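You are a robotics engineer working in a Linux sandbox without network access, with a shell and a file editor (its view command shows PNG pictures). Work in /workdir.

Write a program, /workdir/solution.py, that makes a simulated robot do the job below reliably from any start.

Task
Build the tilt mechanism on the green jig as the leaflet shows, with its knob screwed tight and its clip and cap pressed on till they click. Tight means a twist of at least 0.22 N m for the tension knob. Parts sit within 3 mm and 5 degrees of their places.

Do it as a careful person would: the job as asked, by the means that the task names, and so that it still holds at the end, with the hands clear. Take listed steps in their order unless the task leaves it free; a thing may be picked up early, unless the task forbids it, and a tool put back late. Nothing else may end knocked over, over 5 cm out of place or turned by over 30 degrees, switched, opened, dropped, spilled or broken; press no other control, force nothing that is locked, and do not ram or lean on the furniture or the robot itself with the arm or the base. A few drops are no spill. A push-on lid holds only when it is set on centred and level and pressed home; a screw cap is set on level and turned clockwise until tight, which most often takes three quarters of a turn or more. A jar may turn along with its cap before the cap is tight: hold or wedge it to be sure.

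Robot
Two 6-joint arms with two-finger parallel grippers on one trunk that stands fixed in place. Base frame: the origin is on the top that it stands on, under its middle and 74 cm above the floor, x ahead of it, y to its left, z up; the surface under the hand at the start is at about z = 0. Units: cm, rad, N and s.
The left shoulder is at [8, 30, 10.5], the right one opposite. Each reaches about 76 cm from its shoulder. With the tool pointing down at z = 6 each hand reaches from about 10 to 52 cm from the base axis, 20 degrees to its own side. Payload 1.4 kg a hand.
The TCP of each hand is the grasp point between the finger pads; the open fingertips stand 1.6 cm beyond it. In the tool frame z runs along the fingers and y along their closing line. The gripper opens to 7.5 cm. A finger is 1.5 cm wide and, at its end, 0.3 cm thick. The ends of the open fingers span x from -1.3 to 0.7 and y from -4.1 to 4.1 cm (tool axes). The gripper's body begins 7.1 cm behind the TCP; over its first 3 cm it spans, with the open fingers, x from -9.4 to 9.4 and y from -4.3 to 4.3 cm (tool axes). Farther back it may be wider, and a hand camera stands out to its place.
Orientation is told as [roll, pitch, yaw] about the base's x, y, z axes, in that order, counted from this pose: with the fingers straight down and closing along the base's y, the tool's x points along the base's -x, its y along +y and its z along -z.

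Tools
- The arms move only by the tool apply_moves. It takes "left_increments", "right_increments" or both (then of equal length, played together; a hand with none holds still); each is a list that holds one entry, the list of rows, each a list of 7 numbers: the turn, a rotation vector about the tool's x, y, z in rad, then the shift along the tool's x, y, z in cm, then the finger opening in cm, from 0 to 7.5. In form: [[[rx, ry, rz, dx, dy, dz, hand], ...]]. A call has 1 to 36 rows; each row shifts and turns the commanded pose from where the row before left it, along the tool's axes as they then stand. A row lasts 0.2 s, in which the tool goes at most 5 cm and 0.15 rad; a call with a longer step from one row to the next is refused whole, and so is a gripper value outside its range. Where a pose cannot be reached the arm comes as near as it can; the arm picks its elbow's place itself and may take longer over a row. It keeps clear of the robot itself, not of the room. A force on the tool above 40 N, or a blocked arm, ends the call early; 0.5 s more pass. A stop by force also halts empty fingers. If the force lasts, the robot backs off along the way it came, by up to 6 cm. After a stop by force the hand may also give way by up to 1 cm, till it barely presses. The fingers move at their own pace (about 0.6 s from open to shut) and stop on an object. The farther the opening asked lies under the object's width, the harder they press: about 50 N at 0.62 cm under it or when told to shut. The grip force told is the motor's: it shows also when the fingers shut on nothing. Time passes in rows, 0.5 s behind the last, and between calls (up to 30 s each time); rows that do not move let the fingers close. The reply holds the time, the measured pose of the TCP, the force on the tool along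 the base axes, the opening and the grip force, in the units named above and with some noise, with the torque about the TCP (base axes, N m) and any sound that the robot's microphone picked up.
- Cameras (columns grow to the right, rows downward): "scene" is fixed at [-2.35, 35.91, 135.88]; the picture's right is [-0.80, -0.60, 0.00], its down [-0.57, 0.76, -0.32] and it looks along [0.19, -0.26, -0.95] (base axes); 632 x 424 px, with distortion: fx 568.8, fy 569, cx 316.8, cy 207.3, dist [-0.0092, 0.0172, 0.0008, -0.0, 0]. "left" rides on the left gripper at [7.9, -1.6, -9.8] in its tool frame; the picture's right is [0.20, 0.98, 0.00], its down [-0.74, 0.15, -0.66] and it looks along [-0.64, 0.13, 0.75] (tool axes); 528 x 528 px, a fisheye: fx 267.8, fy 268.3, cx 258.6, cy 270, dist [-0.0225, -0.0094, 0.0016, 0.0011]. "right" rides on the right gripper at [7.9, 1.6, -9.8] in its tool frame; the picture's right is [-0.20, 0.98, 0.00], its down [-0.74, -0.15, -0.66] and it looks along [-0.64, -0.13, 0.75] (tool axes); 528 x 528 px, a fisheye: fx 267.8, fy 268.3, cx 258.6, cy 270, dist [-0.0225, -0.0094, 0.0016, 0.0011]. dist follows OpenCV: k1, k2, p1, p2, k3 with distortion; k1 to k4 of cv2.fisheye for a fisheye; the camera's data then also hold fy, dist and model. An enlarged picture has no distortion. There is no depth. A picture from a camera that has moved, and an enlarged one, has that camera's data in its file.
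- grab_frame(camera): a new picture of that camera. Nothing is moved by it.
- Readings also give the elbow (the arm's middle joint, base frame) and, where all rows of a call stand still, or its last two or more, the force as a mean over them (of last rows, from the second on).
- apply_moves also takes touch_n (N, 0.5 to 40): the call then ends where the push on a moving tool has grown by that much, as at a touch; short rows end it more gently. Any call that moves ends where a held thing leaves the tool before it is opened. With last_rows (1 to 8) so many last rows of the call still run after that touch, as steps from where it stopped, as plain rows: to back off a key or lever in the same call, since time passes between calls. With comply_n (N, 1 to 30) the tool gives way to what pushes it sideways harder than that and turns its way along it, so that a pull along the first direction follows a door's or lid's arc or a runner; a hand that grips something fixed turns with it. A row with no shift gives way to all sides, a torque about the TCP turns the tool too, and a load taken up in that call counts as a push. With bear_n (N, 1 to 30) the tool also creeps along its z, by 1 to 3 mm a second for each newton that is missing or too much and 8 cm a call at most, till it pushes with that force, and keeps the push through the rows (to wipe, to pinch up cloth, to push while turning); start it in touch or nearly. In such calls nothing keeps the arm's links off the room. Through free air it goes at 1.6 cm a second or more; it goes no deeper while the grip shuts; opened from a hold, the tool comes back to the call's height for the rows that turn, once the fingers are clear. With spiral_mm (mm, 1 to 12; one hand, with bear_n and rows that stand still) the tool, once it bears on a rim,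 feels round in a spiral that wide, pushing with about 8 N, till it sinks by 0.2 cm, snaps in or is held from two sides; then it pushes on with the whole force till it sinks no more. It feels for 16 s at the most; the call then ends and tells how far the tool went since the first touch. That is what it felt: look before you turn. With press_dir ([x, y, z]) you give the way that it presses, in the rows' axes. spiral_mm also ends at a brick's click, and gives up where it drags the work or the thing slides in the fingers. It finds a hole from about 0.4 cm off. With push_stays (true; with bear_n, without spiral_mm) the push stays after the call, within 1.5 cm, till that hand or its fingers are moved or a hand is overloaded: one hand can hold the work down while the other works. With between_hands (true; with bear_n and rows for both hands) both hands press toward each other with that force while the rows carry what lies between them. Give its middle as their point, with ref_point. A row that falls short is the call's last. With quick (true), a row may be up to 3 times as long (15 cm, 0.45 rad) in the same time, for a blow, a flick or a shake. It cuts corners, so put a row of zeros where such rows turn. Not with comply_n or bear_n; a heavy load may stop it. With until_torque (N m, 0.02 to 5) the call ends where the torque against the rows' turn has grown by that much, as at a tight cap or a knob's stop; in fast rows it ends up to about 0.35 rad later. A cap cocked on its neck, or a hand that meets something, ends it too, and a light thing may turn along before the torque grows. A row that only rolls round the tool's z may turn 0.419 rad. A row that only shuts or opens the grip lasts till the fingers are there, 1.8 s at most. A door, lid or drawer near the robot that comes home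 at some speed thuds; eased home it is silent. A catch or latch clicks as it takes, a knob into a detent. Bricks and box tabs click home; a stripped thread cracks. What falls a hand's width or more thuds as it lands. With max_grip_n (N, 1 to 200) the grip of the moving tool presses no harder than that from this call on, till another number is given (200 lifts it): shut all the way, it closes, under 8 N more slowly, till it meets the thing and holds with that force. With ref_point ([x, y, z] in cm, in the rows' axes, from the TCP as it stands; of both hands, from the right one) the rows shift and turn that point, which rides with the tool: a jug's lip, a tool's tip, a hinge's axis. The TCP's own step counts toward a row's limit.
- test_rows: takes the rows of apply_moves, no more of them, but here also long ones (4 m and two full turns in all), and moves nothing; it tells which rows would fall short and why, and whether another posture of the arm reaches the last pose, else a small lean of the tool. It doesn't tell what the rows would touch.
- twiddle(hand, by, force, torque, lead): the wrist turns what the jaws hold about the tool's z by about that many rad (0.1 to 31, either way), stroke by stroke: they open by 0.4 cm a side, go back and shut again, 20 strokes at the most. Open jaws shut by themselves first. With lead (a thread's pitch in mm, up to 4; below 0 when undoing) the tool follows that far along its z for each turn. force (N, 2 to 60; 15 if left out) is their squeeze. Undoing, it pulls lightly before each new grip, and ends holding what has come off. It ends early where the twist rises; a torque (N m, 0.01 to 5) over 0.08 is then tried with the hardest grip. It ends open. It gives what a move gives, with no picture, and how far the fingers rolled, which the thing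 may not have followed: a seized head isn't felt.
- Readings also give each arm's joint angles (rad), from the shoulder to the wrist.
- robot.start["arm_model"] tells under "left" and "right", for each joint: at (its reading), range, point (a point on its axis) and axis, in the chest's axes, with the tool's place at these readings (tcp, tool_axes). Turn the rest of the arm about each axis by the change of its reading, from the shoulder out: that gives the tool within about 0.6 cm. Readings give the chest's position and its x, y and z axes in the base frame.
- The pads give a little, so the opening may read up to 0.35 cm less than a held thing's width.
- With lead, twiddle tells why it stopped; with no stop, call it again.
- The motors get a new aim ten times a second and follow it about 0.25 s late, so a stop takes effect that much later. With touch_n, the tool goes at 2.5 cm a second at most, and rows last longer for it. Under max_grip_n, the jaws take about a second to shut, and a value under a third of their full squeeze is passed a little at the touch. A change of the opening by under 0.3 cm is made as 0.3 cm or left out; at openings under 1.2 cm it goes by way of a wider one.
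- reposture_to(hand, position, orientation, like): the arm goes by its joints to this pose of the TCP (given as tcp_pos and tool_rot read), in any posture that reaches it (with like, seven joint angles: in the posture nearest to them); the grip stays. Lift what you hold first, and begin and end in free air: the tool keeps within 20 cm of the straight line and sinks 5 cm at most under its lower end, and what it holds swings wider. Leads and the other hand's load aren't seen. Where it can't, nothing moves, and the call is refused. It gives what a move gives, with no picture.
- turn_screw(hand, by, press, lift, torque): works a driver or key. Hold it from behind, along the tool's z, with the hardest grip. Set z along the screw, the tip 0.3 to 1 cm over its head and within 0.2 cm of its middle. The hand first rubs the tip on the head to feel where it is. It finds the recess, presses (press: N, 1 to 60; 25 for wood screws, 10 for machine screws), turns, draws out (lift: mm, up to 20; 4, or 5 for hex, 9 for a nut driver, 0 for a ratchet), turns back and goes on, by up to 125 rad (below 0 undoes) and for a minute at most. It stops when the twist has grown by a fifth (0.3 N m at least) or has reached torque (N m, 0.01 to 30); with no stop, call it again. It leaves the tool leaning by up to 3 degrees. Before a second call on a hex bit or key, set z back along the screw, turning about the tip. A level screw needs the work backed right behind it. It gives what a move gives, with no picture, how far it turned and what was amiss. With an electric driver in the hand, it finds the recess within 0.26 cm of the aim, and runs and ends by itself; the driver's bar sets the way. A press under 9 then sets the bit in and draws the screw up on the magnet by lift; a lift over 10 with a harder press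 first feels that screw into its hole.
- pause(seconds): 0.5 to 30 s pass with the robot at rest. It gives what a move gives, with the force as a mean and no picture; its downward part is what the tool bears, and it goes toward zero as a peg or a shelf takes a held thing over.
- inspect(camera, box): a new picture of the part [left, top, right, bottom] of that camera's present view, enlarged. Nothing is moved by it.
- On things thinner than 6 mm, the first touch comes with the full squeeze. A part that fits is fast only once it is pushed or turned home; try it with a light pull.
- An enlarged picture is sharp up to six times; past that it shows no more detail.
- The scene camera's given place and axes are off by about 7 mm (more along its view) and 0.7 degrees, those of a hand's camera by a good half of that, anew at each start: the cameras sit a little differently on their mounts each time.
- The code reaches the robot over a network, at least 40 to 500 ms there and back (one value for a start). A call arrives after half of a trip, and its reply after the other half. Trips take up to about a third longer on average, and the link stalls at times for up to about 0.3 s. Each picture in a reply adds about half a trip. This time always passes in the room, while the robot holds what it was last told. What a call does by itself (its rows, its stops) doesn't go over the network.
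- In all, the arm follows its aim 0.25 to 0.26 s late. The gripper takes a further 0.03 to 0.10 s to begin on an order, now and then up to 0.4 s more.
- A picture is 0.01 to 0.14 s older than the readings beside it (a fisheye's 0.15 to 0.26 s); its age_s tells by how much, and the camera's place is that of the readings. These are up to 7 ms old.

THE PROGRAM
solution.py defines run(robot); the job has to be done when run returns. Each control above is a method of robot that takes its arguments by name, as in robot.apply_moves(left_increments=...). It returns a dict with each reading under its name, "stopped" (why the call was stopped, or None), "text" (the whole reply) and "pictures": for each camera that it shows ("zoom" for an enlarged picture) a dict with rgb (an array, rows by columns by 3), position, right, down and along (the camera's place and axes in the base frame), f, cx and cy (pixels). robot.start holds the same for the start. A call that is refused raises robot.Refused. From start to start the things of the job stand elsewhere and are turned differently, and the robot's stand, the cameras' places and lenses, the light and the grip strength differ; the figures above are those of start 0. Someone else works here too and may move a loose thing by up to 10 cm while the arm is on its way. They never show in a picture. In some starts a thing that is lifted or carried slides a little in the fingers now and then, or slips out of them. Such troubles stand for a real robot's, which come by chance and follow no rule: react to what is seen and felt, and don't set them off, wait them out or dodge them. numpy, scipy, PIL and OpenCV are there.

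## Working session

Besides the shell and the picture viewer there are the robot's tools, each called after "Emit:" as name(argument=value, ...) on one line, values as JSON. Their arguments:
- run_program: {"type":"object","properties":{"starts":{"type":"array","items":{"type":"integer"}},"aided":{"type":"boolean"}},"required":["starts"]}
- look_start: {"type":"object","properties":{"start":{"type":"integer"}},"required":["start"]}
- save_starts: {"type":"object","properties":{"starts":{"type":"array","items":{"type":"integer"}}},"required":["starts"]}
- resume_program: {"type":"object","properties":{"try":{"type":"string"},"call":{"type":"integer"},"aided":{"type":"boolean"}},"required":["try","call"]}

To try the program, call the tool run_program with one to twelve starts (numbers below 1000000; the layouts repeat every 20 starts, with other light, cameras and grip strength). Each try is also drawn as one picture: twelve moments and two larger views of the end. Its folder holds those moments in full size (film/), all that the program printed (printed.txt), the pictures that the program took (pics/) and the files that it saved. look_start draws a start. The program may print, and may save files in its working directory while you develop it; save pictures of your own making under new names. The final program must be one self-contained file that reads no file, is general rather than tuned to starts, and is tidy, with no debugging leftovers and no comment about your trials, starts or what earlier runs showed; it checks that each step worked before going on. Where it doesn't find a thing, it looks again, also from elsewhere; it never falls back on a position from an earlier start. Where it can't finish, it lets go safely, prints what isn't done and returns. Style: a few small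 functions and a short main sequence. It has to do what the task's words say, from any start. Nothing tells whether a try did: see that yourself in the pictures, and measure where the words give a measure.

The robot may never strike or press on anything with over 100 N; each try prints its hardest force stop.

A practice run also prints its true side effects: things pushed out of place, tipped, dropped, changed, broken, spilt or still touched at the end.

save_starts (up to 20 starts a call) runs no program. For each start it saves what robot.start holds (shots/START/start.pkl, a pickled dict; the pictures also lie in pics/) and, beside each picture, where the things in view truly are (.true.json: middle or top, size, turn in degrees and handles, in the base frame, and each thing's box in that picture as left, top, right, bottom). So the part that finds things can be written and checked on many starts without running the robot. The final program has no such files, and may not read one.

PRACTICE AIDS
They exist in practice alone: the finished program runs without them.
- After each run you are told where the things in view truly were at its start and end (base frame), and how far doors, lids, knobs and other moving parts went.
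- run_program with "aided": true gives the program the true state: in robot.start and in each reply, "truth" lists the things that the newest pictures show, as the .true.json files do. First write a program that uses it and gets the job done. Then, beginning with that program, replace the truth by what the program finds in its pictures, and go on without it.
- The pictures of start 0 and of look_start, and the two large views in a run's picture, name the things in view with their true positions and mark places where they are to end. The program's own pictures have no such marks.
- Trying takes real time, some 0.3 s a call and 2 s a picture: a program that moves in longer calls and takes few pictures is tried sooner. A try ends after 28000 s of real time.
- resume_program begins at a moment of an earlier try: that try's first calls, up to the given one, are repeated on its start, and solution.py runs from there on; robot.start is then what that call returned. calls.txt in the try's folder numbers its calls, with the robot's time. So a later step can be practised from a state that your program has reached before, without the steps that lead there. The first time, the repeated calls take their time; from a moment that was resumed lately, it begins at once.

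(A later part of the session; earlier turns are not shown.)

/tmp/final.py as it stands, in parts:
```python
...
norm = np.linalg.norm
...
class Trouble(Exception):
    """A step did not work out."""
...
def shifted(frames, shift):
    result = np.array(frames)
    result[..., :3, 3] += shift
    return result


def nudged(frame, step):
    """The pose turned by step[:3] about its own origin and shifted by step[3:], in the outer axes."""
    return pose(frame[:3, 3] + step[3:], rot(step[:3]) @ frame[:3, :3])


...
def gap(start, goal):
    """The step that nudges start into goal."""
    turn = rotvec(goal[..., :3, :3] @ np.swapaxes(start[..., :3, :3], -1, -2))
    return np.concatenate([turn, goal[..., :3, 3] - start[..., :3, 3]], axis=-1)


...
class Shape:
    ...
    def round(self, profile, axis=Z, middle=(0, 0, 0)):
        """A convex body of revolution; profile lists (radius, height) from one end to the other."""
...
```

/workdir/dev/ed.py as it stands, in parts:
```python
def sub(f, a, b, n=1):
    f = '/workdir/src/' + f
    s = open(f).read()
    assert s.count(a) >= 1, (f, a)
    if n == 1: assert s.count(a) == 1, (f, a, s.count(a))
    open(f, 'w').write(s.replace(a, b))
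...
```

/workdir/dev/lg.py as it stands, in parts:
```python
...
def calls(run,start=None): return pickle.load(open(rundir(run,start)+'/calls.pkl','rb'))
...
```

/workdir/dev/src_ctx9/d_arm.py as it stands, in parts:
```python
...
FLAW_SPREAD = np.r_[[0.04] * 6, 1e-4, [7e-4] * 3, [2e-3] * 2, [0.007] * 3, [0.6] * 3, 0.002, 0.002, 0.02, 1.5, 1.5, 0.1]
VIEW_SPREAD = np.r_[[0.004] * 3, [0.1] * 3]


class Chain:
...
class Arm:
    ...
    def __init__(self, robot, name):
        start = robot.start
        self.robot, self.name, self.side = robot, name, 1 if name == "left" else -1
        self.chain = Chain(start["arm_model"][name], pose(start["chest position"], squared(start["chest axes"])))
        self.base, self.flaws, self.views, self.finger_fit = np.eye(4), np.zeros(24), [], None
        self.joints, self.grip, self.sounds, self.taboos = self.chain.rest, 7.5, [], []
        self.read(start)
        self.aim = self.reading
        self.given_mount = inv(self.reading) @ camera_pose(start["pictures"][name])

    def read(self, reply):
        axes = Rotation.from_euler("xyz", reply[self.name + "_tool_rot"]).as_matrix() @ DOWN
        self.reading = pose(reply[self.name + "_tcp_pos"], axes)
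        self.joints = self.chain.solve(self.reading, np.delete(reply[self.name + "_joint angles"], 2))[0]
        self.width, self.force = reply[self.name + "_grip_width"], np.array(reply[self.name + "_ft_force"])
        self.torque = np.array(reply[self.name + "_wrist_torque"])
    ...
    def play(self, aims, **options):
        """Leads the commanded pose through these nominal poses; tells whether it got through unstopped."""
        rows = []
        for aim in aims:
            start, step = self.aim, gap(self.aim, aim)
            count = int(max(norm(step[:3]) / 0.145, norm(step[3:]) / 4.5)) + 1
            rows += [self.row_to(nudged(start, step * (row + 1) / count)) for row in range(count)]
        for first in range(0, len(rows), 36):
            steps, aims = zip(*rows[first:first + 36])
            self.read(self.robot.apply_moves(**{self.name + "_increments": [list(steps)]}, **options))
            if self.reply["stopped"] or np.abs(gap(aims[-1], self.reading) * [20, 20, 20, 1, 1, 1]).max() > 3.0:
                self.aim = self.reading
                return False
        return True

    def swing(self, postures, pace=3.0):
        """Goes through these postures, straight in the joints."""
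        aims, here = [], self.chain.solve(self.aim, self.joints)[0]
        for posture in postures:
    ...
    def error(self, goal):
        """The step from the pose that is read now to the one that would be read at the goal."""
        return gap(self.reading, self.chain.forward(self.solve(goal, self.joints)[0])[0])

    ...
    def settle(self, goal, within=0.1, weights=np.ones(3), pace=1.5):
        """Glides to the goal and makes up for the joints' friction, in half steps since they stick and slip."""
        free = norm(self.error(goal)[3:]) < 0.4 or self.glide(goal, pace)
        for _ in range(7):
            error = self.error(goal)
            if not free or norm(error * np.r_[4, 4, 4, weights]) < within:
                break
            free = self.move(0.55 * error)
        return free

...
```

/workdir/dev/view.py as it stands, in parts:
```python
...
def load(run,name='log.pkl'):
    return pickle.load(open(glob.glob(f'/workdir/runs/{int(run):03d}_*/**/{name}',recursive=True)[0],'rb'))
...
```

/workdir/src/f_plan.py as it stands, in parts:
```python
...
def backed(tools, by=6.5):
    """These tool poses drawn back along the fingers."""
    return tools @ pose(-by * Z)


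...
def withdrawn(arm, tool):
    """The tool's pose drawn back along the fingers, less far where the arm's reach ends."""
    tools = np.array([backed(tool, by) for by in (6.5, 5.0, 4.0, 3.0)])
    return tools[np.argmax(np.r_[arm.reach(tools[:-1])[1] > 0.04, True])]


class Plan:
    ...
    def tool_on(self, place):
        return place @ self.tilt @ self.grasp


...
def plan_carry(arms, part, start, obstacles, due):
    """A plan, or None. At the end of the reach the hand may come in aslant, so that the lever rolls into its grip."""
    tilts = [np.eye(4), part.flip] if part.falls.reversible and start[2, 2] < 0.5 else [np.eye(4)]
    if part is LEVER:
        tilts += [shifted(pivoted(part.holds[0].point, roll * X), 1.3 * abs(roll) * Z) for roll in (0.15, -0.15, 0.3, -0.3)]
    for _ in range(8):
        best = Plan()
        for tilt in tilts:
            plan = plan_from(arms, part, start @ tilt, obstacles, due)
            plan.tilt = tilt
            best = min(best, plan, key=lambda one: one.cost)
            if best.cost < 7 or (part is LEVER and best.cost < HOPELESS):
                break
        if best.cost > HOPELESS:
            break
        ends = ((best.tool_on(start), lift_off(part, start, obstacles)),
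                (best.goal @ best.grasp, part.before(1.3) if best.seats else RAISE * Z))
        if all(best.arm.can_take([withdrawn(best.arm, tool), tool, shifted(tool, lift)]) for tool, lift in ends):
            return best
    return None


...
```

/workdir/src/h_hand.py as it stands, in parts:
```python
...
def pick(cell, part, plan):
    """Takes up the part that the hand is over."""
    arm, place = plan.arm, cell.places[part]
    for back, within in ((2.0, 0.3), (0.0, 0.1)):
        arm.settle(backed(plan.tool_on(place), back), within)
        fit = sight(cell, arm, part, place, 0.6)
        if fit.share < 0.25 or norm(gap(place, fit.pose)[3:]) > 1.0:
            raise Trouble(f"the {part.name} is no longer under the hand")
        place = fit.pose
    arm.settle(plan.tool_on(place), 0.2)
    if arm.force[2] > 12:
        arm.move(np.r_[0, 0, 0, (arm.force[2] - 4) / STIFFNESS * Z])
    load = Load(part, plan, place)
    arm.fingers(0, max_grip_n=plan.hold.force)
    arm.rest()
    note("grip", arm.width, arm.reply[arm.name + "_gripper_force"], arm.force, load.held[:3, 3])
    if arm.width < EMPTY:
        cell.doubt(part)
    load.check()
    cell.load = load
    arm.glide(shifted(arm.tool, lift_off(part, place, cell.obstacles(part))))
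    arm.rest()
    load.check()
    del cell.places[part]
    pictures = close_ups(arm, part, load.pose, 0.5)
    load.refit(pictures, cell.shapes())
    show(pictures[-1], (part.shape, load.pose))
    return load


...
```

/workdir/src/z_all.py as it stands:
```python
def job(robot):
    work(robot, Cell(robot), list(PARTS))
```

```bash
cd /workdir/runs; for s in 173 172 175 160; do echo == $s; grep -B7 'TROUBLE\|force on the tool' 030_start$s/notes.txt | grep -v push | cut -c1-190; done; for s in 173 161 174 172 175 160 177 162; do echo $s $(grep -c PECK 030_start$s/notes.txt) pecks $(grep -c THUMB 030_start$s/notes.txt) thumbs $(grep twist 030_start$s/notes.txt | tail -1 | cut -c1-45) $(grep 'CONFIRM rubber' 030_start$s/notes.txt | sed 's/.*TRUE//') $(grep 'real time' 030_start$s/notes.txt); done
```

```text
== 173
 254 sight rocker housing 0.88 334.62 [0.40 0.18 0.07 0.05 0.01 -0.01] 0.19
 255    >> apply_moves left hand out of reach, approached as far as the arm can: row 1 (row 1: the arm would meet the robot's body; short by 1.5 cm and 0.0 rad)
 256    >> apply_moves left hand out of reach, approached as far as the arm can: row 1 (row 1: the arm would meet the robot's body; short by 0.8 cm and 0.0 rad)
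 258 sight rocker housing 0.87 331.93 [0.12 0.06 0.10 0.01 0.00 -0.00] 0.18
 259    >> apply_moves left hand out of reach, approached as far as the arm can: row 1 (row 1: the arm would meet the robot's body; short by 1.5 cm and 0.017 rad)
 260    >> apply_moves left hand out of reach, approached as far as the arm can: row 1 (row 1: the arm would meet the robot's body; short by 0.8 cm and 0.0 rad)
 262 grip 0.00 39.80 [0.90 -1.90 1.90] [3.51 -9.80 6.48]
 262 TROUBLE the rocker housing isn't between the fingers
--
 283 sight rocker housing 0.87 328.98 [0.30 0.03 0.07 0.06 0.07 -0.01] 0.18
 284    >> apply_moves left hand out of reach, approached as far as the arm can: row 1 (row 1: the arm would meet the robot's body; short by 1.4 cm and 0.0 rad)
 285    >> apply_moves left hand out of reach, approached as far as the arm can: row 1 (row 1: the arm would meet the robot's body; short by 0.8 cm and 0.0 rad)
 287 sight rocker housing 0.88 334.90 [0.12 0.05 0.07 -0.01 0.00 0.00] 0.18
 288    >> apply_moves left hand out of reach, approached as far as the arm can: row 1 (row 1: the arm would meet the robot's body; short by 1.4 cm and 0.0 rad)
 289    >> apply_moves left hand out of reach, approached as far as the arm can: row 1 (row 1: the arm would meet the robot's body; short by 0.8 cm and 0.0 rad)
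 291 grip 0.00 35.90 [-0.70 0.80 -1.00] [3.68 -9.79 6.30]
 291 TROUBLE the rocker housing isn't between the fingers
== 172
 189 examine height lever left 0.59 139.93 [-0.70 31.87 -0.32] -66.93 RIGHT 0.41 -0.9
 190 guess height lever 0.53 [-0.83 31.81 0.00]
 191 examine height lever left 0.58 138.03 [-0.70 31.86 -0.32] -66.95 RIGHT 0.41 -0.9
 191 hover [0.01 -0.00 0.09 0.05 0.32 -0.33]
 195 sight height lever 0.51 215.13 [0.04 0.02 -0.25 0.07 -0.11 -0.01] -0.33
 200 sight height lever 0.57 229.04 [0.03 0.06 0.23 0.04 0.02 0.01] -0.32
 202 grip 2.12 54.10 [3.60 0.60 4.20] [0.18 0.00 2.00]
 204 TROUBLE the height lever isn't between the fingers
== 175
 496    refit 0.82 28.00 [0.08 0.33 -0.15 0.05 -0.02 -0.01] slid 1.00 31.00 [0.22 4.05 -0.53 0.42 -0.04 -0.25] 
 496 FED pin clip -0.01 True [0.37 -0.82 0.15 0.07 -0.01 -0.01] TRUE [3.80 -0.50 4.10] yaw -88.0 tilt 1
 499 CHECKPOINT spring cup
 504 plan spring cup 1.19 right 4.20 0.26 0.35 [0.00 -6.20 5.38] [0.00 0.00 0.00] goal tilt 0.00 True
 508 examine spring cup right 0.88 169.84 [4.24 -21.75 -0.08] -0.33 RIGHT 0.11 0.0
 508 hover [-0.03 -0.19 -0.00 -0.00 0.04 -0.05]
 511 sight spring cup 0.04 8.47 [0.01 -0.01 0.00 0.33 0.07 0.09] 0.02
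 511 TROUBLE the spring cup is no longer under the hand
== 160
 162 guess height lever 0.47 [-12.75 33.61 0.00]
 163 examine height lever left 0.60 139.86 [-12.31 33.68 -0.11] -72.73 RIGHT 0.17 -1.7
 163 guess height lever 0.25 [-15.90 56.27 0.00]
 165 examine height lever left 0.28 70.56 [-15.20 43.40 0.12] -86.23 WRONG 10.22 -15.2
 165 hover [0.05 -0.00 -3.22 -0.44 -0.05 -0.09]
 169 sight height lever 0.56 244.72 [-0.01 0.01 -0.25 0.00 -0.26 -0.19] -0.30
 180 sight height lever 0.56 217.41 [0.01 0.02 0.20 0.20 -0.22 -0.38] -0.68
 188    >> apply_moves stopped in row 1 (left hand): the force on the tool passed its limit at 42 N (the readings are from after the stop); the commanded pose is now the measured one
173 12 pecks 1 thumbs 886 twist [0.20 -0.71 0.70] [0.80 -0.01 - [0.00 7.40 2.00] yaw -29.0 tilt 0 956 real time 979.19 cpu 134.63
161 10 pecks 0 thumbs 758 twist [0.10 0.23 0.61] [-1.06 0.79 -4 [0.00 7.40 2.00] yaw 29.0 tilt 0 812 real time 831.85 cpu 60.40
174 10 pecks 0 thumbs 718 twist [0.17 -0.15 0.60] [1.20 -1.00 - [0.00 7.40 2.00] yaw -159.0 tilt 0 773 real time 738.72 cpu 56.59
172 12 pecks 1 thumbs 862 twist [-0.32 0.23 0.70] [1.27 0.39 -5 [0.00 7.40 2.00] yaw -160.0 tilt 0 931 real time 869.18 cpu 76.34
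175 13 pecks 0 thumbs 817 twist [0.54 0.00 0.68] [-0.09 -0.06 - [0.00 7.40 2.00] yaw -84.0 tilt 0 873 real time 884.49 cpu 78.45
160 10 pecks 0 thumbs 810 twist [-0.17 0.26 0.61] [1.06 0.60 -4 [0.00 7.40 2.00] yaw -144.0 tilt 0 866 real time 774.27 cpu 65.24
177 10 pecks 0 thumbs 727 twist [0.13 -0.36 0.61] [-0.23 -0.72 [-0.10 7.40 2.00] yaw -59.0 tilt 0 778 real time 790.55 cpu 60.67
162 13 pecks 1 thumbs 805 twist [0.01 0.31 0.62] [-1.48 1.37 -4 [-0.10 7.40 2.00] yaw 83.0 tilt 0 882 real time 945.57 cpu 65.34
```

```bash
cd /workdir/runs; awk '$1>=236 && $1<=330' 030_start173/notes.txt | grep -v 'push\|press'| cut -c1-190; for s in 173 172 162 175; do echo == $s; grep  'THUMB\|FED pin clip\|FED knob cap\|FED pivot\|PECK.*[1-9]' 030_start$s/notes.txt | cut -c1-190; done; awk '$1>=202 && $1<=215' 030_start172/notes.txt | cut -c1-190;  python3 - <<'E'
import pickle
for d,a,b in (('030_start160',178,194),('030_start172',200,205),('030_start173',247,262)):
    s,log=pickle.load(open(d+'/calls.pkl','rb'))
    for i in range(a-1,b):
        n,k,r=log[i]
        print(i+1,n,[(len(v[0]),v[0][-1]) for kk,v in k.items() if 'incr' in kk],r.get('left_tcp_pos'),r.get('left_ft_force'),r.get('left_grip_width'))
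E
```

```text
 237 sight height lever 0.81 177.00 [0.30 2.28 0.20 -0.02 -0.15 -0.07] 0.93
 237 CONFIRM height lever 0.81 [0.30 2.28 0.20 -0.02 -0.15 -0.07] TRUE [-5.40 4.00 2.00] yaw -90.0 tilt 0
 237 CHECKPOINT rocker housing
 242 plan rocker housing 4.35 left 3.73 1.67 0.35 [-0.08 -6.15 2.80] [0.00 0.00 0.00] goal tilt 0.00 True
 246 examine rocker housing left 0.89 340.17 [-14.24 22.60 0.20] -9.89 RIGHT 0.61 0.1
 246 hover [0.38 0.10 -0.26 -0.46 0.11 0.25]
 247    >> apply_moves left hand out of reach, approached as far as the arm can: row 3 (row 3: the arm would meet the robot's body; short by 0.9 cm and 0.0 rad)
 248    >> apply_moves left hand out of reach, approached as far as the arm can: row 1 (row 1: the arm would meet the robot's body; short by 0.6 cm and 0.0 rad)
 249    >> apply_moves left hand out of reach, approached as far as the arm can: row 1 (row 1: the arm would meet the robot's body; short by 0.6 cm and 0.0 rad)
 250    >> apply_moves left hand out of reach, approached as far as the arm can: row 1 (row 1: the arm would meet the robot's body; short by 0.5 cm and 0.0 rad)
 251    >> apply_moves left hand out of reach, approached as far as the arm can: row 1 (row 1: the arm would meet the robot's body; short by 0.6 cm and 0.0 rad)
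 252    >> apply_moves left hand out of reach, approached as far as the arm can: row 1 (row 1: the arm would meet the robot's body; short by 0.5 cm and 0.0 rad)
 254 sight rocker housing 0.88 334.62 [0.40 0.18 0.07 0.05 0.01 -0.01] 0.19
 255    >> apply_moves left hand out of reach, approached as far as the arm can: row 1 (row 1: the arm would meet the robot's body; short by 1.5 cm and 0.0 rad)
 256    >> apply_moves left hand out of reach, approached as far as the arm can: row 1 (row 1: the arm would meet the robot's body; short by 0.8 cm and 0.0 rad)
 258 sight rocker housing 0.87 331.93 [0.12 0.06 0.10 0.01 0.00 -0.00] 0.18
 259    >> apply_moves left hand out of reach, approached as far as the arm can: row 1 (row 1: the arm would meet the robot's body; short by 1.5 cm and 0.017 rad)
 260    >> apply_moves left hand out of reach, approached as far as the arm can: row 1 (row 1: the arm would meet the robot's body; short by 0.8 cm and 0.0 rad)
 262 grip 0.00 39.80 [0.90 -1.90 1.90] [3.51 -9.80 6.48]
 262 TROUBLE the rocker housing isn't between the fingers
 267 guess rocker housing 0.74 [-26.06 24.48 0.00]
 268 fallen rocker housing scene 0.82 336.22 0 est-true [-0.06 0.03 -0.06] tilt 0 est tilt 0.30
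 270 plan rocker housing 4.37 left 3.73 1.67 0.35 [-0.08 -6.15 2.80] [0.00 0.00 0.00] goal tilt 0.00 True
 274 fallen rocker housing left 0.87 331.98 0 est-true [-0.48 0.19 0.20] tilt 0 est tilt 0.40
 274 hover [0.58 0.21 -0.15 -0.43 0.16 0.23]
 275    >> apply_moves left hand out of reach, approached as far as the arm can: row 3 (row 3: the arm would meet the robot's body; short by 0.8 cm and 0.0 rad)
 276    >> apply_moves left hand out of reach, approached as far as the arm can: row 1 (row 1: the arm would meet the robot's body; short by 0.4 cm and 0.0 rad)
 277    >> apply_moves left hand out of reach, approached as far as the arm can: row 1 (row 1: the arm would meet the robot's body; short by 0.4 cm and 0.0 rad)
 278    >> apply_moves left hand out of reach, approached as far as the arm can: row 1 (row 1: the arm would meet the robot's body; short by 0.4 cm and 0.0 rad)
 279    >> apply_moves left hand out of reach, approached as far as the arm can: row 1 (row 1: the arm would meet the robot's body; short by 0.4 cm and 0.0 rad)
 280    >> apply_moves left hand out of reach, approached as far as the arm can: row 1 (row 1: the arm would meet the robot's body; short by 0.4 cm and 0.0 rad)
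 281    >> apply_moves left hand out of reach, approached as far as the arm can: row 1 (row 1: the arm would meet the robot's body; short by 0.4 cm and 0.0 rad)
 283 sight rocker housing 0.87 328.98 [0.30 0.03 0.07 0.06 0.07 -0.01] 0.18
 284    >> apply_moves left hand out of reach, approached as far as the arm can: row 1 (row 1: the arm would meet the robot's body; short by 1.4 cm and 0.0 rad)
 285    >> apply_moves left hand out of reach, approached as far as the arm can: row 1 (row 1: the arm would meet the robot's body; short by 0.8 cm and 0.0 rad)
 287 sight rocker housing 0.88 334.90 [0.12 0.05 0.07 -0.01 0.00 0.00] 0.18
 288    >> apply_moves left hand out of reach, approached as far as the arm can: row 1 (row 1: the arm would meet the robot's body; short by 1.4 cm and 0.0 rad)
 289    >> apply_moves left hand out of reach, approached as far as the arm can: row 1 (row 1: the arm would meet the robot's body; short by 0.8 cm and 0.0 rad)
 291 grip 0.00 35.90 [-0.70 0.80 -1.00] [3.68 -9.79 6.30]
 291 TROUBLE the rocker housing isn't between the fingers
 296 guess rocker housing 0.74 [-26.06 24.48 0.00]
 297 fallen rocker housing scene 0.82 333.35 0 est-true [-0.06 0.03 -0.06] tilt 0 est tilt 0.32
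 299 plan rocker housing 4.37 left 3.73 1.67 0.35 [-0.08 -6.15 2.80] [0.00 0.00 0.00] goal tilt 0.00 True
 303 fallen rocker housing left 0.88 334.46 0 est-true [-0.47 0.16 0.20] tilt 0 est tilt 0.34
 303 hover [0.53 0.24 -0.02 -0.42 0.15 0.22]
 304    >> apply_moves left hand out of reach, approached as far as the arm can: row 3 (row 3: the arm would meet the robot's body; short by 0.6 cm and 0.0 rad)
 305    >> apply_moves left hand out of reach, approached as far as the arm can: row 1 (row 1: the arm would meet the robot's body; short by 0.4 cm and 0.0 rad)
 306    >> apply_moves left hand out of reach, approached as far as the arm can: row 1 (row 1: the arm would meet the robot's body; short by 0.4 cm and 0.0 rad)
 307    >> apply_moves left hand out of reach, approached as far as the arm can: row 1 (row 1: the arm would meet the robot's body; short by 0.4 cm and 0.0 rad)
 308    >> apply_moves left hand out of reach, approached as far as the arm can: row 1 (row 1: the arm would meet the robot's body; short by 0.3 cm and 0.0 rad)
 309    >> apply_moves left hand out of reach, approached as far as the arm can: row 1 (row 1: the arm would meet the robot's body; short by 0.4 cm and 0.0 rad)
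 310    >> apply_moves left hand out of reach, approached as far as the arm can: row 1 (row 1: the arm would meet the robot's body; short by 0.4 cm and 0.0 rad)
 311    >> apply_moves left hand out of reach, approached as far as the arm can: row 1 (row 1: the arm would meet the robot's body; short by 0.4 cm and 0.0 rad)
 313 sight rocker housing 0.86 326.65 [0.33 0.03 0.10 0.05 0.09 -0.00] 0.19
 315    >> apply_moves left hand out of reach, approached as far as the arm can: row 2 (row 2: the arm would meet the robot's body; short by 0.5 cm and 0.0 rad)
 317 sight rocker housing 0.89 333.50 [0.10 0.08 0.04 -0.01 0.03 -0.03] 0.15
 318    >> apply_moves left hand out of reach, approached as far as the arm can: row 1 (row 1: the arm would meet the robot's body; short by 1.1 cm and 0.0 rad)
 319    >> apply_moves left hand out of reach, approached as far as the arm can: row 1 (row 1: the arm would meet the robot's body; short by 1.2 cm and 0.0 rad)
 320    >> apply_moves left hand out of reach, approached as far as the arm can: row 1 (row 1: the arm would meet the robot's body; short by 1.1 cm and 0.0 rad)
 322 grip 3.62 52.00 [1.90 -2.00 1.50] [3.73 -9.77 5.53]
 325    refit 0.87 310.95 [0.28 -0.15 -0.06 -0.00 -0.02 -0.08] slid 0.87 307.96 [0.37 -0.11 -0.02 0.01 -0.02 -0.10] 
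 325 CHECKPOINT rocker housing held
 326 PECK rocker housing [0.00 0.00 0.00]
 330    jig 0.55 233.03 [0.82 0.18 0.34 -0.06 0.04 0.13]
 330    refit 0.86 389.37 [0.42 -0.01 0.04 0.01 -0.02 -0.10] slid 0.85 385.95 [0.58 0.27 0.13 0.02 -0.01 -0.13] 
 330 align miss [-0.40 -0.97 0.55 0.34 -0.49 0.40] est-true [-0.02 0.41 -0.24] tilt 2
== 173
 359 PECK rocker housing [-0.15 0.06 0.00]
 473 FED pivot pin 0.29 False [-0.37 3.03 0.02 -0.29 0.08 0.05] TRUE [-0.20 -0.40 4.00] yaw -90.0 tilt 91
 552 FED pin clip 0.07 True [0.05 -1.83 0.87 0.11 -0.02 0.07] TRUE [3.80 -0.50 4.10] yaw -89.0 tilt 2
 938 FED knob cap 0.22 False [-1.56 -1.16 -0.02 0.01 0.02 0.22] TRUE [0.10 -6.30 13.80] yaw -161.0 tilt 2
 952 THUMB knob cap True [-0.58 -0.53 0.46 -0.10 0.07 0.28] TRUE [0.10 -6.20 13.70] yaw -160.0 tilt 0
== 172
 390 FED pivot pin 0.29 False [0.49 3.23 0.31 -0.29 -0.00 0.07] TRUE [-0.10 -0.50 4.00] yaw -90.0 tilt 91
 474 PECK pin clip [-0.14 -0.00 -0.00]
 500 FED pin clip -0.07 True [-0.55 -0.32 0.43 0.04 -0.30 -0.07] TRUE [3.90 -0.50 4.10] yaw -90.0 tilt 1
 913 FED knob cap 0.13 False [-1.31 -1.46 0.04 0.12 -0.02 0.13] TRUE [0.00 -6.30 13.80] yaw 115.0 tilt 2
 927 THUMB knob cap True [-0.24 -0.23 0.14 -0.05 -0.07 0.26] TRUE [-0.10 -6.30 13.70] yaw 115.0 tilt 0
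== 162
 231 PECK height lever [-0.16 -0.03 0.00]
 244 PECK height lever [0.16 0.03 0.00]
 261 PECK height lever [-0.03 0.16 0.00]
 417 FED pivot pin 0.27 False [-0.24 3.34 0.12 -0.27 -0.03 -0.04] TRUE [-0.10 -0.60 4.00] yaw -90.0 tilt 90
 479 FED pin clip 0.02 True [-0.35 0.03 -0.50 0.01 -0.00 0.02] TRUE [3.80 -0.50 4.10] yaw -90.0 tilt 1
 864 FED knob cap 0.21 False [-1.61 -1.97 0.01 0.03 -0.01 0.21] TRUE [0.00 -6.30 13.80] yaw -54.0 tilt 2
 878 THUMB knob cap True [-0.39 -0.46 0.20 -0.07 0.16 0.37] TRUE [0.00 -6.30 13.70] yaw -54.0 tilt 0
== 175
 299 PECK rocker housing [-0.12 0.11 0.00]
 414 FED pivot pin 0.17 False [-0.09 3.19 -0.07 -0.17 -0.02 0.04] TRUE [0.00 -0.50 4.00] yaw -90.0 tilt 91
 496 FED pin clip -0.01 True [0.37 -0.82 0.15 0.07 -0.01 -0.01] TRUE [3.80 -0.50 4.10] yaw -88.0 tilt 1
 869 FED knob cap 0.01 True [0.49 -0.70 -0.23 0.01 0.01 0.01] TRUE [0.00 -6.20 13.70] yaw 33.0 tilt 1
 202 grip 2.12 54.10 [3.60 0.60 4.20] [0.18 0.00 2.00]
 204 TROUBLE the height lever isn't between the fingers
 208 plan height lever 3.11 left 2.20 -1.17 0.15 [0.08 4.07 1.30] [0.00 0.00 0.00] goal tilt 0.00 True
 212 fallen height lever left 0.56 128.00 0 est-true [-0.11 0.25 -0.28] tilt 0 est tilt 0.02
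 212 hover [-0.06 -0.01 0.45 0.46 -0.00 0.04]
178 pause [] [28.97, 31.74, 1.53] [-3.6, -1.4, 22.3] 4.14
179 inspect [] None None None
180 grab_frame [] None None None
181 apply_moves [(1, [0.025, -0.0, -0.009, -0.24, -0.58, -0.03, 4.2])] [28.98, 31.58, 1.6] [-4.5, 0.2, 16.8] 4.17
182 apply_moves [(1, [-0.008, -0.003, -0.001, -0.03, 0.18, 0.27, 4.2])] [28.92, 31.6, 1.46] [-4.0, -1.0, 21.7] 4.14
183 apply_moves [(1, [-0.009, -0.003, 0.0, -0.07, 0.21, 0.2, 4.2])] [28.89, 31.55, 1.35] [-5.6, 0.0, 24.5] 4.14
184 apply_moves [(1, [-0.008, -0.004, 0.004, -0.06, 0.23, 0.14, 4.2])] [28.89, 31.54, 1.27] [-7.5, 0.4, 30.8] 4.14
185 apply_moves [(1, [-0.006, -0.006, 0.008, -0.07, 0.23, 0.1, 4.2])] [28.74, 31.6, 1.18] [-6.0, -1.5, 31.7] 4.11
186 apply_moves [(1, [-0.01, -0.007, 0.009, -0.13, 0.3, 0.06, 4.2])] [28.74, 31.63, 1.17] [-6.3, -1.0, 32.9] 4.11
187 apply_moves [(1, [-0.007, -0.006, 0.01, -0.15, 0.3, 0.07, 4.2])] [28.79, 31.61, 1.19] [-9.7, -0.1, 34.6] 4.11
188 apply_moves [(1, [-0.011, -0.006, 0.01, -0.12, 0.27, 0.08, 4.2])] [28.95, 31.57, 1.58] [-3.9, -0.1, 18.7] 4.17
189 apply_moves [(1, [0.0, 0.0, 0.0, -0.26, -0.03, -1.2, 4.2])] [28.7, 31.56, 2.3] [0.9, 0.1, -1.9] 4.2
190 apply_moves [(1, [0.0, 0.0, 0.0, -0.0, 0.0, 0.0, 0.0])] [28.82, 31.48, 2.38] [2.4, 2.1, 0.5] 2.1
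191 pause [] [28.82, 31.48, 2.37] [2.3, 0.8, 0.2] 2.1
192 apply_moves [(2, [0.004, 0.001, 0.001, -0.25, -0.09, -1.0, 0.0])] [28.7, 31.48, 4.27] [-0.9, -0.4, -4.0] 2.1
193 pause [] [28.71, 31.48, 4.28] [0.3, -1.0, -2.5] 2.1
194 inspect [] None None None
200 grab_frame [] None None None
201 apply_moves [(1, [-0.0, 0.0, -0.0, 0.0, -0.0, -0.0, 0.0])] [41.04, 44.86, 1.65] [3.4, 1.2, 4.4] 2.12
202 pause [] [41.04, 44.86, 1.65] [3.6, 0.6, 4.2] 2.12
203 apply_moves [(2, [-0.003, 0.0, 0.002, -0.14, 0.07, -1.32, 0.0])] [41.0, 44.85, 3.91] [-1.6, -0.4, -2.8] 2.22
204 pause [] [41.02, 44.86, 3.95] [0.1, 0.2, -1.8] 0.0
205 apply_moves [(1, [-0.0, 0.0, 0.0, 0.0, -0.0, -0.0, 1.0])] [41.04, 44.88, 3.96] [-0.6, -1.4, -0.9] 1.0
247 apply_moves [(3, [0.0, -0.004, 0.002, -0.12, 0.19, 1.43, 5.73])] [17.66, 30.69, 7.46] [1.5, 0.4, 2.7] 5.74
248 apply_moves [(1, [0.003, -0.004, 0.0, -0.09, 0.05, 0.55, 5.73])] [17.64, 30.68, 7.46] [1.2, 1.1, 2.1] 5.74
249 apply_moves [(1, [0.003, -0.004, 0.0, -0.1, 0.04, 0.56, 5.73])] [17.64, 30.68, 7.46] [0.0, 1.3, 1.0] 5.74
250 apply_moves [(1, [0.003, -0.004, 0.0, -0.09, 0.04, 0.56, 5.73])] [17.64, 30.68, 7.45] [0.9, 0.2, 1.0] 5.74
251 apply_moves [(1, [0.003, -0.004, 0.0, -0.09, 0.04, 0.55, 5.73])] [17.64, 30.68, 7.45] [1.0, 0.2, 0.8] 5.74
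252 apply_moves [(1, [0.004, -0.004, 0.0, -0.09, 0.04, 0.55, 5.73])] [17.64, 30.68, 7.45] [0.5, 0.2, 1.6] 5.74
253 pause [] [17.63, 30.69, 7.45] [-0.1, 0.0, 1.2] 5.74
254 inspect [] None None None
255 apply_moves [(2, [0.003, -0.009, 0.0, -0.11, 0.03, 1.48, 5.73])] [17.63, 30.69, 7.44] [1.3, 1.2, 0.3] 5.74
256 apply_moves [(2, [0.002, -0.004, 0.0, -0.04, 0.02, 0.82, 5.73])] [17.63, 30.69, 7.44] [1.0, 0.5, 0.3] 5.74
257 pause [] [17.63, 30.69, 7.44] [1.3, 0.1, -0.1] 5.74
258 inspect [] None None None
259 apply_moves [(2, [0.001, -0.01, -0.0, -0.08, 0.02, 1.47, 5.73])] [17.63, 30.69, 7.44] [1.4, 0.7, 2.3] 5.74
260 apply_moves [(2, [0.001, -0.005, -0.001, -0.03, 0.02, 0.81, 5.73])] [17.63, 30.69, 7.44] [1.6, -0.1, 0.9] 5.74
261 apply_moves [(1, [0.0, 0.0, 0.0, -0.0, 0.0, 0.0, 0.0])] [17.64, 30.81, 7.43] [1.0, -1.0, 1.2] 0.0
262 pause [] [17.63, 30.81, 7.43] [0.9, -1.9, 1.9] 0.0
```

```bash
cd /workdir/runs; grep -c 'out of reach' 02[2-9]_*/notes.txt 030_*/notes.txt | grep -v ':0'; for d in 02[6-9]_* 030_*; do [ $d != 030_start173 ] && grep -B1 'out of reach' $d/notes.txt | cut -c1-210 | sed "s/^/$d/" | head -8; done; awk '$1>=925 && $1<=952' 030_start173/notes.txt | cut -c1-150;  awk '$1>=852 && $1<=878' 030_start162/notes.txt | cut -c1-150
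```

```text
023_start123/notes.txt:1
023_start125/notes.txt:8
025_start132/notes.txt:1
027_start143/notes.txt:1
029_start147/notes.txt:3
030_start173/notes.txt:33
027_start143 343 TROUBLE the rubber stop keeps turning up elsewhere
027_start143 344    >> apply_moves right hand out of reach, approached as far as the arm can: row 2 (row 2: joint 4 at its end (1 is at the shoulder); short by 1.3 cm and 0.017 rad)
029_start1471051 sight knob cap 0.91 117.23 [0.12 0.11 0.00 -0.01 -0.06 -0.06] 0.27
029_start1471052    >> apply_moves right hand out of reach, approached as far as the arm can: row 2 (row 2: the arm would meet the other arm; short by 0.9 cm and 0.017 rad)
029_start1471054    >> apply_moves right hand out of reach, approached as far as the arm can: row 1 (row 1: the arm would meet the other arm; short by 0.4 cm and 0.0 rad)
029_start1471055    >> apply_moves right hand out of reach, approached as far as the arm can: row 1 (row 1: the arm would meet the other arm; short by 0.3 cm and 0.0 rad)
 925    push 1.00 lag 0.02 off [-0.37 0.24 -0.22 0.00 0.02 1.00] [0.60 -1.20 1.10] 3.04
 926    push 0.77 lag -0.01 off [-0.42 0.05 -0.17 0.02 -0.00 0.77] [4.20 -5.10 3.70] 3.04
 927    push 0.38 lag 0.11 off [-0.50 -0.03 -0.17 -0.02 0.04 0.38] [1.10 -0.30 0.00] 3.04
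 927    press 0.00 0.88 lag -0.12 off [0.00 0.00 0.00 0.00 0.00 0.00] [1.10 -0.30 0.00] 3.04
 928    press 0.22 0.88 lag -0.04 off [-0.00 0.00 -0.11 -0.04 -0.02 -0.22] [4.30 -3.80 4.10] 3.04
 929    press 0.30 0.88 lag 0.19 off [-0.13 -0.27 -0.06 -0.06 -0.02 -0.30] [2.10 -2.00 7.00] 3.04
 930    press 0.38 0.88 lag 0.41 off [-0.42 -0.55 -0.06 -0.05 -0.04 -0.38] [0.80 -1.60 11.30] 3.04
 931    press 0.44 0.88 lag 0.66 off [-0.54 -0.82 0.05 -0.08 -0.01 -0.44] [-0.90 -0.10 13.30] 3.04
 932    press 0.53 0.88 lag 0.87 off [-0.51 -0.86 -0.04 -0.08 -0.04 -0.53] [-7.70 4.90 13.40] 3.04
 933    press 0.57 0.88 lag 1.13 off [-0.59 -0.94 -0.03 -0.10 -0.06 -0.57] [-3.30 2.90 18.80] 3.04
 934    press 0.64 0.88 lag 1.37 off [-0.88 -1.21 -0.03 -0.07 0.00 -0.64] [-5.20 4.10 22.30] 3.04
 938    jig 0.95 219.30 [0.15 0.21 0.46 -0.03 -0.03 -0.43]
 938    refit 0.94 164.32 [-0.06 0.39 -0.07 0.03 0.03 -0.04] slid 0.95 159.45 [-0.22 0.25 0.08 0.00 0.05 -0.01] 
 938 FED knob cap 0.22 False [-1.56 -1.16 -0.02 0.01 0.02 0.22] TRUE [0.10 -6.30 13.80] yaw -161.0 tilt 2
 946    press 0.00 2.50 lag -0.22 off [0.00 0.00 0.00 0.00 0.00 0.00] [-1.10 0.80 -1.10] 0.00
 947    press 0.30 2.50 lag -0.23 off [0.17 0.16 0.11 -0.01 0.00 -0.30] [5.50 -4.50 3.50] 0.00
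 948    press 0.57 2.50 lag -0.21 off [0.25 0.24 0.11 -0.03 0.05 -0.57] [5.00 -4.10 3.10] 0.00
 949    press 0.67 2.50 lag -0.00 off [-0.08 -0.00 -0.02 -0.05 -0.00 -0.67] [4.80 -3.60 6.10] 0.00
 950    press 0.72 2.50 lag 0.25 off [-0.12 -0.12 0.12 -0.02 0.02 -0.72] [2.70 -1.90 8.30] 0.00
 951    press 0.81 2.50 lag 0.46 off [-0.40 -0.48 0.03 -0.05 0.01 -0.81] [2.20 -1.30 11.90] 0.00
 952    >> apply_moves heard: snap
 952    press 0.96 2.50 lag 0.60 off [-0.49 -0.56 0.03 -0.10 0.05 -0.96] [0.40 0.60 13.30] 0.00
 952 THUMB knob cap True [-0.58 -0.53 0.46 -0.10 0.07 0.28] TRUE [0.10 -6.20 13.70] yaw -160.0 tilt 0
 852    push 0.31 lag -0.15 off [-0.05 -0.06 0.01 -0.05 0.04 0.31] [4.50 -4.30 2.50] 3.02
 852    press 0.00 0.81 lag -0.34 off [0.00 0.00 0.00 0.00 0.00 0.00] [4.50 -4.30 2.50] 3.02
 853    press 0.09 0.81 lag -0.12 off [-0.08 -0.23 0.05 0.01 0.01 -0.09] [3.60 -3.10 4.60] 3.02
 854    press 0.14 0.81 lag 0.12 off [-0.28 -0.44 0.05 0.01 0.03 -0.14] [3.50 -1.90 8.60] 3.02
 855    press 0.28 0.81 lag 0.29 off [-0.40 -0.56 0.11 0.03 0.06 -0.28] [1.10 -0.70 10.20] 3.02
 856    press 0.33 0.81 lag 0.53 off [-0.68 -0.84 -0.00 0.00 0.05 -0.33] [0.50 0.30 13.80] 3.02
 857    press 0.39 0.81 lag 0.77 off [-0.76 -1.08 0.11 0.01 0.01 -0.39] [-1.20 1.20 16.40] 3.02
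 858    press 0.46 0.81 lag 1.01 off [-0.96 -1.28 -0.01 -0.05 -0.00 -0.46] [-1.80 2.60 20.60] 3.02
 859    press 0.50 0.81 lag 1.27 off [-1.16 -1.48 0.05 -0.03 0.04 -0.50] [-4.80 4.30 23.10] 3.02
 860    press 0.75 0.81 lag 1.32 off [-1.31 -1.49 0.06 -0.00 0.03 -0.75] [-5.70 5.60 23.20] 3.02
 864    jig 0.93 216.68 [0.35 0.29 0.38 -0.20 -0.11 -0.49]
 864    refit 0.93 159.65 [-0.08 0.30 0.00 -0.02 0.03 -0.05] slid 0.92 157.57 [-0.16 0.27 0.10 -0.03 0.04 -0.04] 
 864 FED knob cap 0.21 False [-1.61 -1.97 0.01 0.03 -0.01 0.21] TRUE [0.00 -6.30 13.80] yaw -54.0 tilt 2
 873    press 0.00 2.50 lag -0.19 off [0.00 0.00 0.00 0.00 0.00 0.00] [4.80 -4.00 2.20] 0.00
 874    press 0.38 2.50 lag -0.28 off [0.28 0.28 -0.00 -0.10 0.06 -0.38] [5.20 -3.60 2.00] 0.00
 875    press 0.60 2.50 lag -0.20 off [0.28 0.28 -0.00 -0.09 0.04 -0.60] [3.90 -3.90 3.90] 0.00
 876    press 0.68 2.50 lag 0.02 off [-0.08 -0.08 0.00 -0.06 0.08 -0.68] [4.50 -2.70 6.90] 0.00
 877    press 0.78 2.50 lag 0.23 off [-0.36 -0.52 0.05 -0.04 0.10 -0.78] [1.80 -1.80 9.80] 0.00
 878    >> apply_moves heard: snap
 878    press 0.94 2.50 lag 0.37 off [-0.44 -0.60 0.05 -0.12 0.09 -0.94] [1.00 -0.70 11.30] 0.00
 878 THUMB knob cap True [-0.39 -0.46 0.20 -0.07 0.16 0.37] TRUE [0.00 -6.30 13.70] yaw -54.0 tilt 0
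```

```bash
cd /workdir/src; PYTHONPATH=/workdir/dev python3 - <<'E'
from ed import *
sub('d_arm.py','''        rows = []
        for aim in aims:
''','''        rows, lead = [], gap(self.reading, self.aim)
        for aim in aims:
''')
sub('d_arm.py','''                self.aim = self.reading
                return False
        return True
''','''                self.aim = self.reading
                return False
            if "out of reach" in self.reply["text"]:
                self.aim = nudged(self.reading, lead)
                self.taboos.append(self.tool)
                return False
        return True
''')
sub('d_arm.py','''            if self.reply["stopped"] or np.abs(gap(aims[-1], self.reading) * [20, 20, 20, 1, 1, 1]).max() > 3.0:
                self.aim = self.reading
                return False
            if "out of reach" in self.reply["text"]:
                self.aim = nudged(self.reading, lead)
                self.taboos.append(self.tool)
                return False
''','''            if "out of reach" in self.reply["text"] and not self.reply["stopped"]:
                self.aim = nudged(self.reading, lead)
                self.taboos.append(self.tool)
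                return False
            if self.reply["stopped"] or np.abs(gap(aims[-1], self.reading) * [20, 20, 20, 1, 1, 1]).max() > 3.0:
                self.aim = self.reading
                return False
''')
sub('d_arm.py','''            error = self.error(goal)
            if not free''','''            error = self.error(goal)
            if self.force[2] > TOUCH:
                error[5] = max(error[5], 0)
            if not free''')
sub('d_arm.py','''VIEW_SPREAD = np.r_[[0.004] * 3, [0.1] * 3]
''','''VIEW_SPREAD = np.r_[[0.004] * 3, [0.1] * 3]
TOUCH = 12.0
''')
sub('h_hand.py','''    if arm.force[2] > 12:
''','''    if norm(arm.error(plan.tool_on(place))[3:]) > 1.0:
        raise Trouble(f"the hand doesn't get down to the {part.name}")
    if arm.force[2] > TOUCH:
''')
sub('f_plan.py','[withdrawn(best.arm, tool), tool, shifted(tool, lift)]','[withdrawn(best.arm, tool), backed(tool, 2.0), tool, shifted(tool, lift)]')
E
./mk.sh z_all.py; grep -n 'can_take(\[with' f_plan.py | awk '{print length}'; cd ../runs; python3 - <<'E'
import pickle,numpy as np,glob
# free-air force z at pauses
for d in sorted(glob.glob('030_*'))+sorted(glob.glob('029_*')):
    s,log=pickle.load(open(d+'/calls.pkl','rb'))
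    f=[r[a+'_ft_force'][2] for n,k,r in log for a in('left','right') if n=='apply_moves' and a+'_increments' in k and r[a+'_tcp_pos'][2]>7 and r[a+'_grip_width']>5.2]
    print(d,len(f),np.percentile(f,[1,50,95,99,100]).round(1))
E
```

```text
136
030_start160 69 [-3.9 -0.5  2.6  3.   3.6]
030_start161 76 [-4.5 -0.6  1.9  2.8  2.9]
030_start162 74 [-4.1 -0.4  2.6  3.2  3.3]
030_start172 89 [-6.1 -1.3  3.1  3.5  3.6]
030_start173 105 [-4.3  0.5  2.5  3.1  3.1]
030_start174 72 [-4.4 -0.4  2.4  2.7  2.8]
030_start175 77 [-3.5 -0.3  2.3  2.9  3.1]
030_start177 70 [-5.   0.1  2.6  2.9  3.1]
029_start104 100 [-4.5  0.4  2.8  3.2  3.3]
029_start119 251 [-4.1 -0.2  2.7  3.8  4.2]
029_start139 130 [-4.1 -0.4  2.7  2.9  3.4]
029_start147 102 [-3.8 -0.   2.7  3.2  3.2]
029_start149 146 [-4.2  1.   2.6  3.3  3.6]
029_start150 234 [-4.6 -0.4  2.5  3.1  4.3]
029_start151 87 [-4.2  0.   2.4  2.6  2.8]
029_start152 56 [-5.1 -0.1  2.7  3.5  4. ]
029_start153 516 [-4.7  0.4  3.1  4.2  5.3]
029_start154 10 [-3.5 -1.2 -0.1 -0.1 -0.1]
029_start155 509 [-4.8  0.   2.9  3.7  4.4]
029_start156 95 [-4.2  0.   2.7  2.9  3.7]
```

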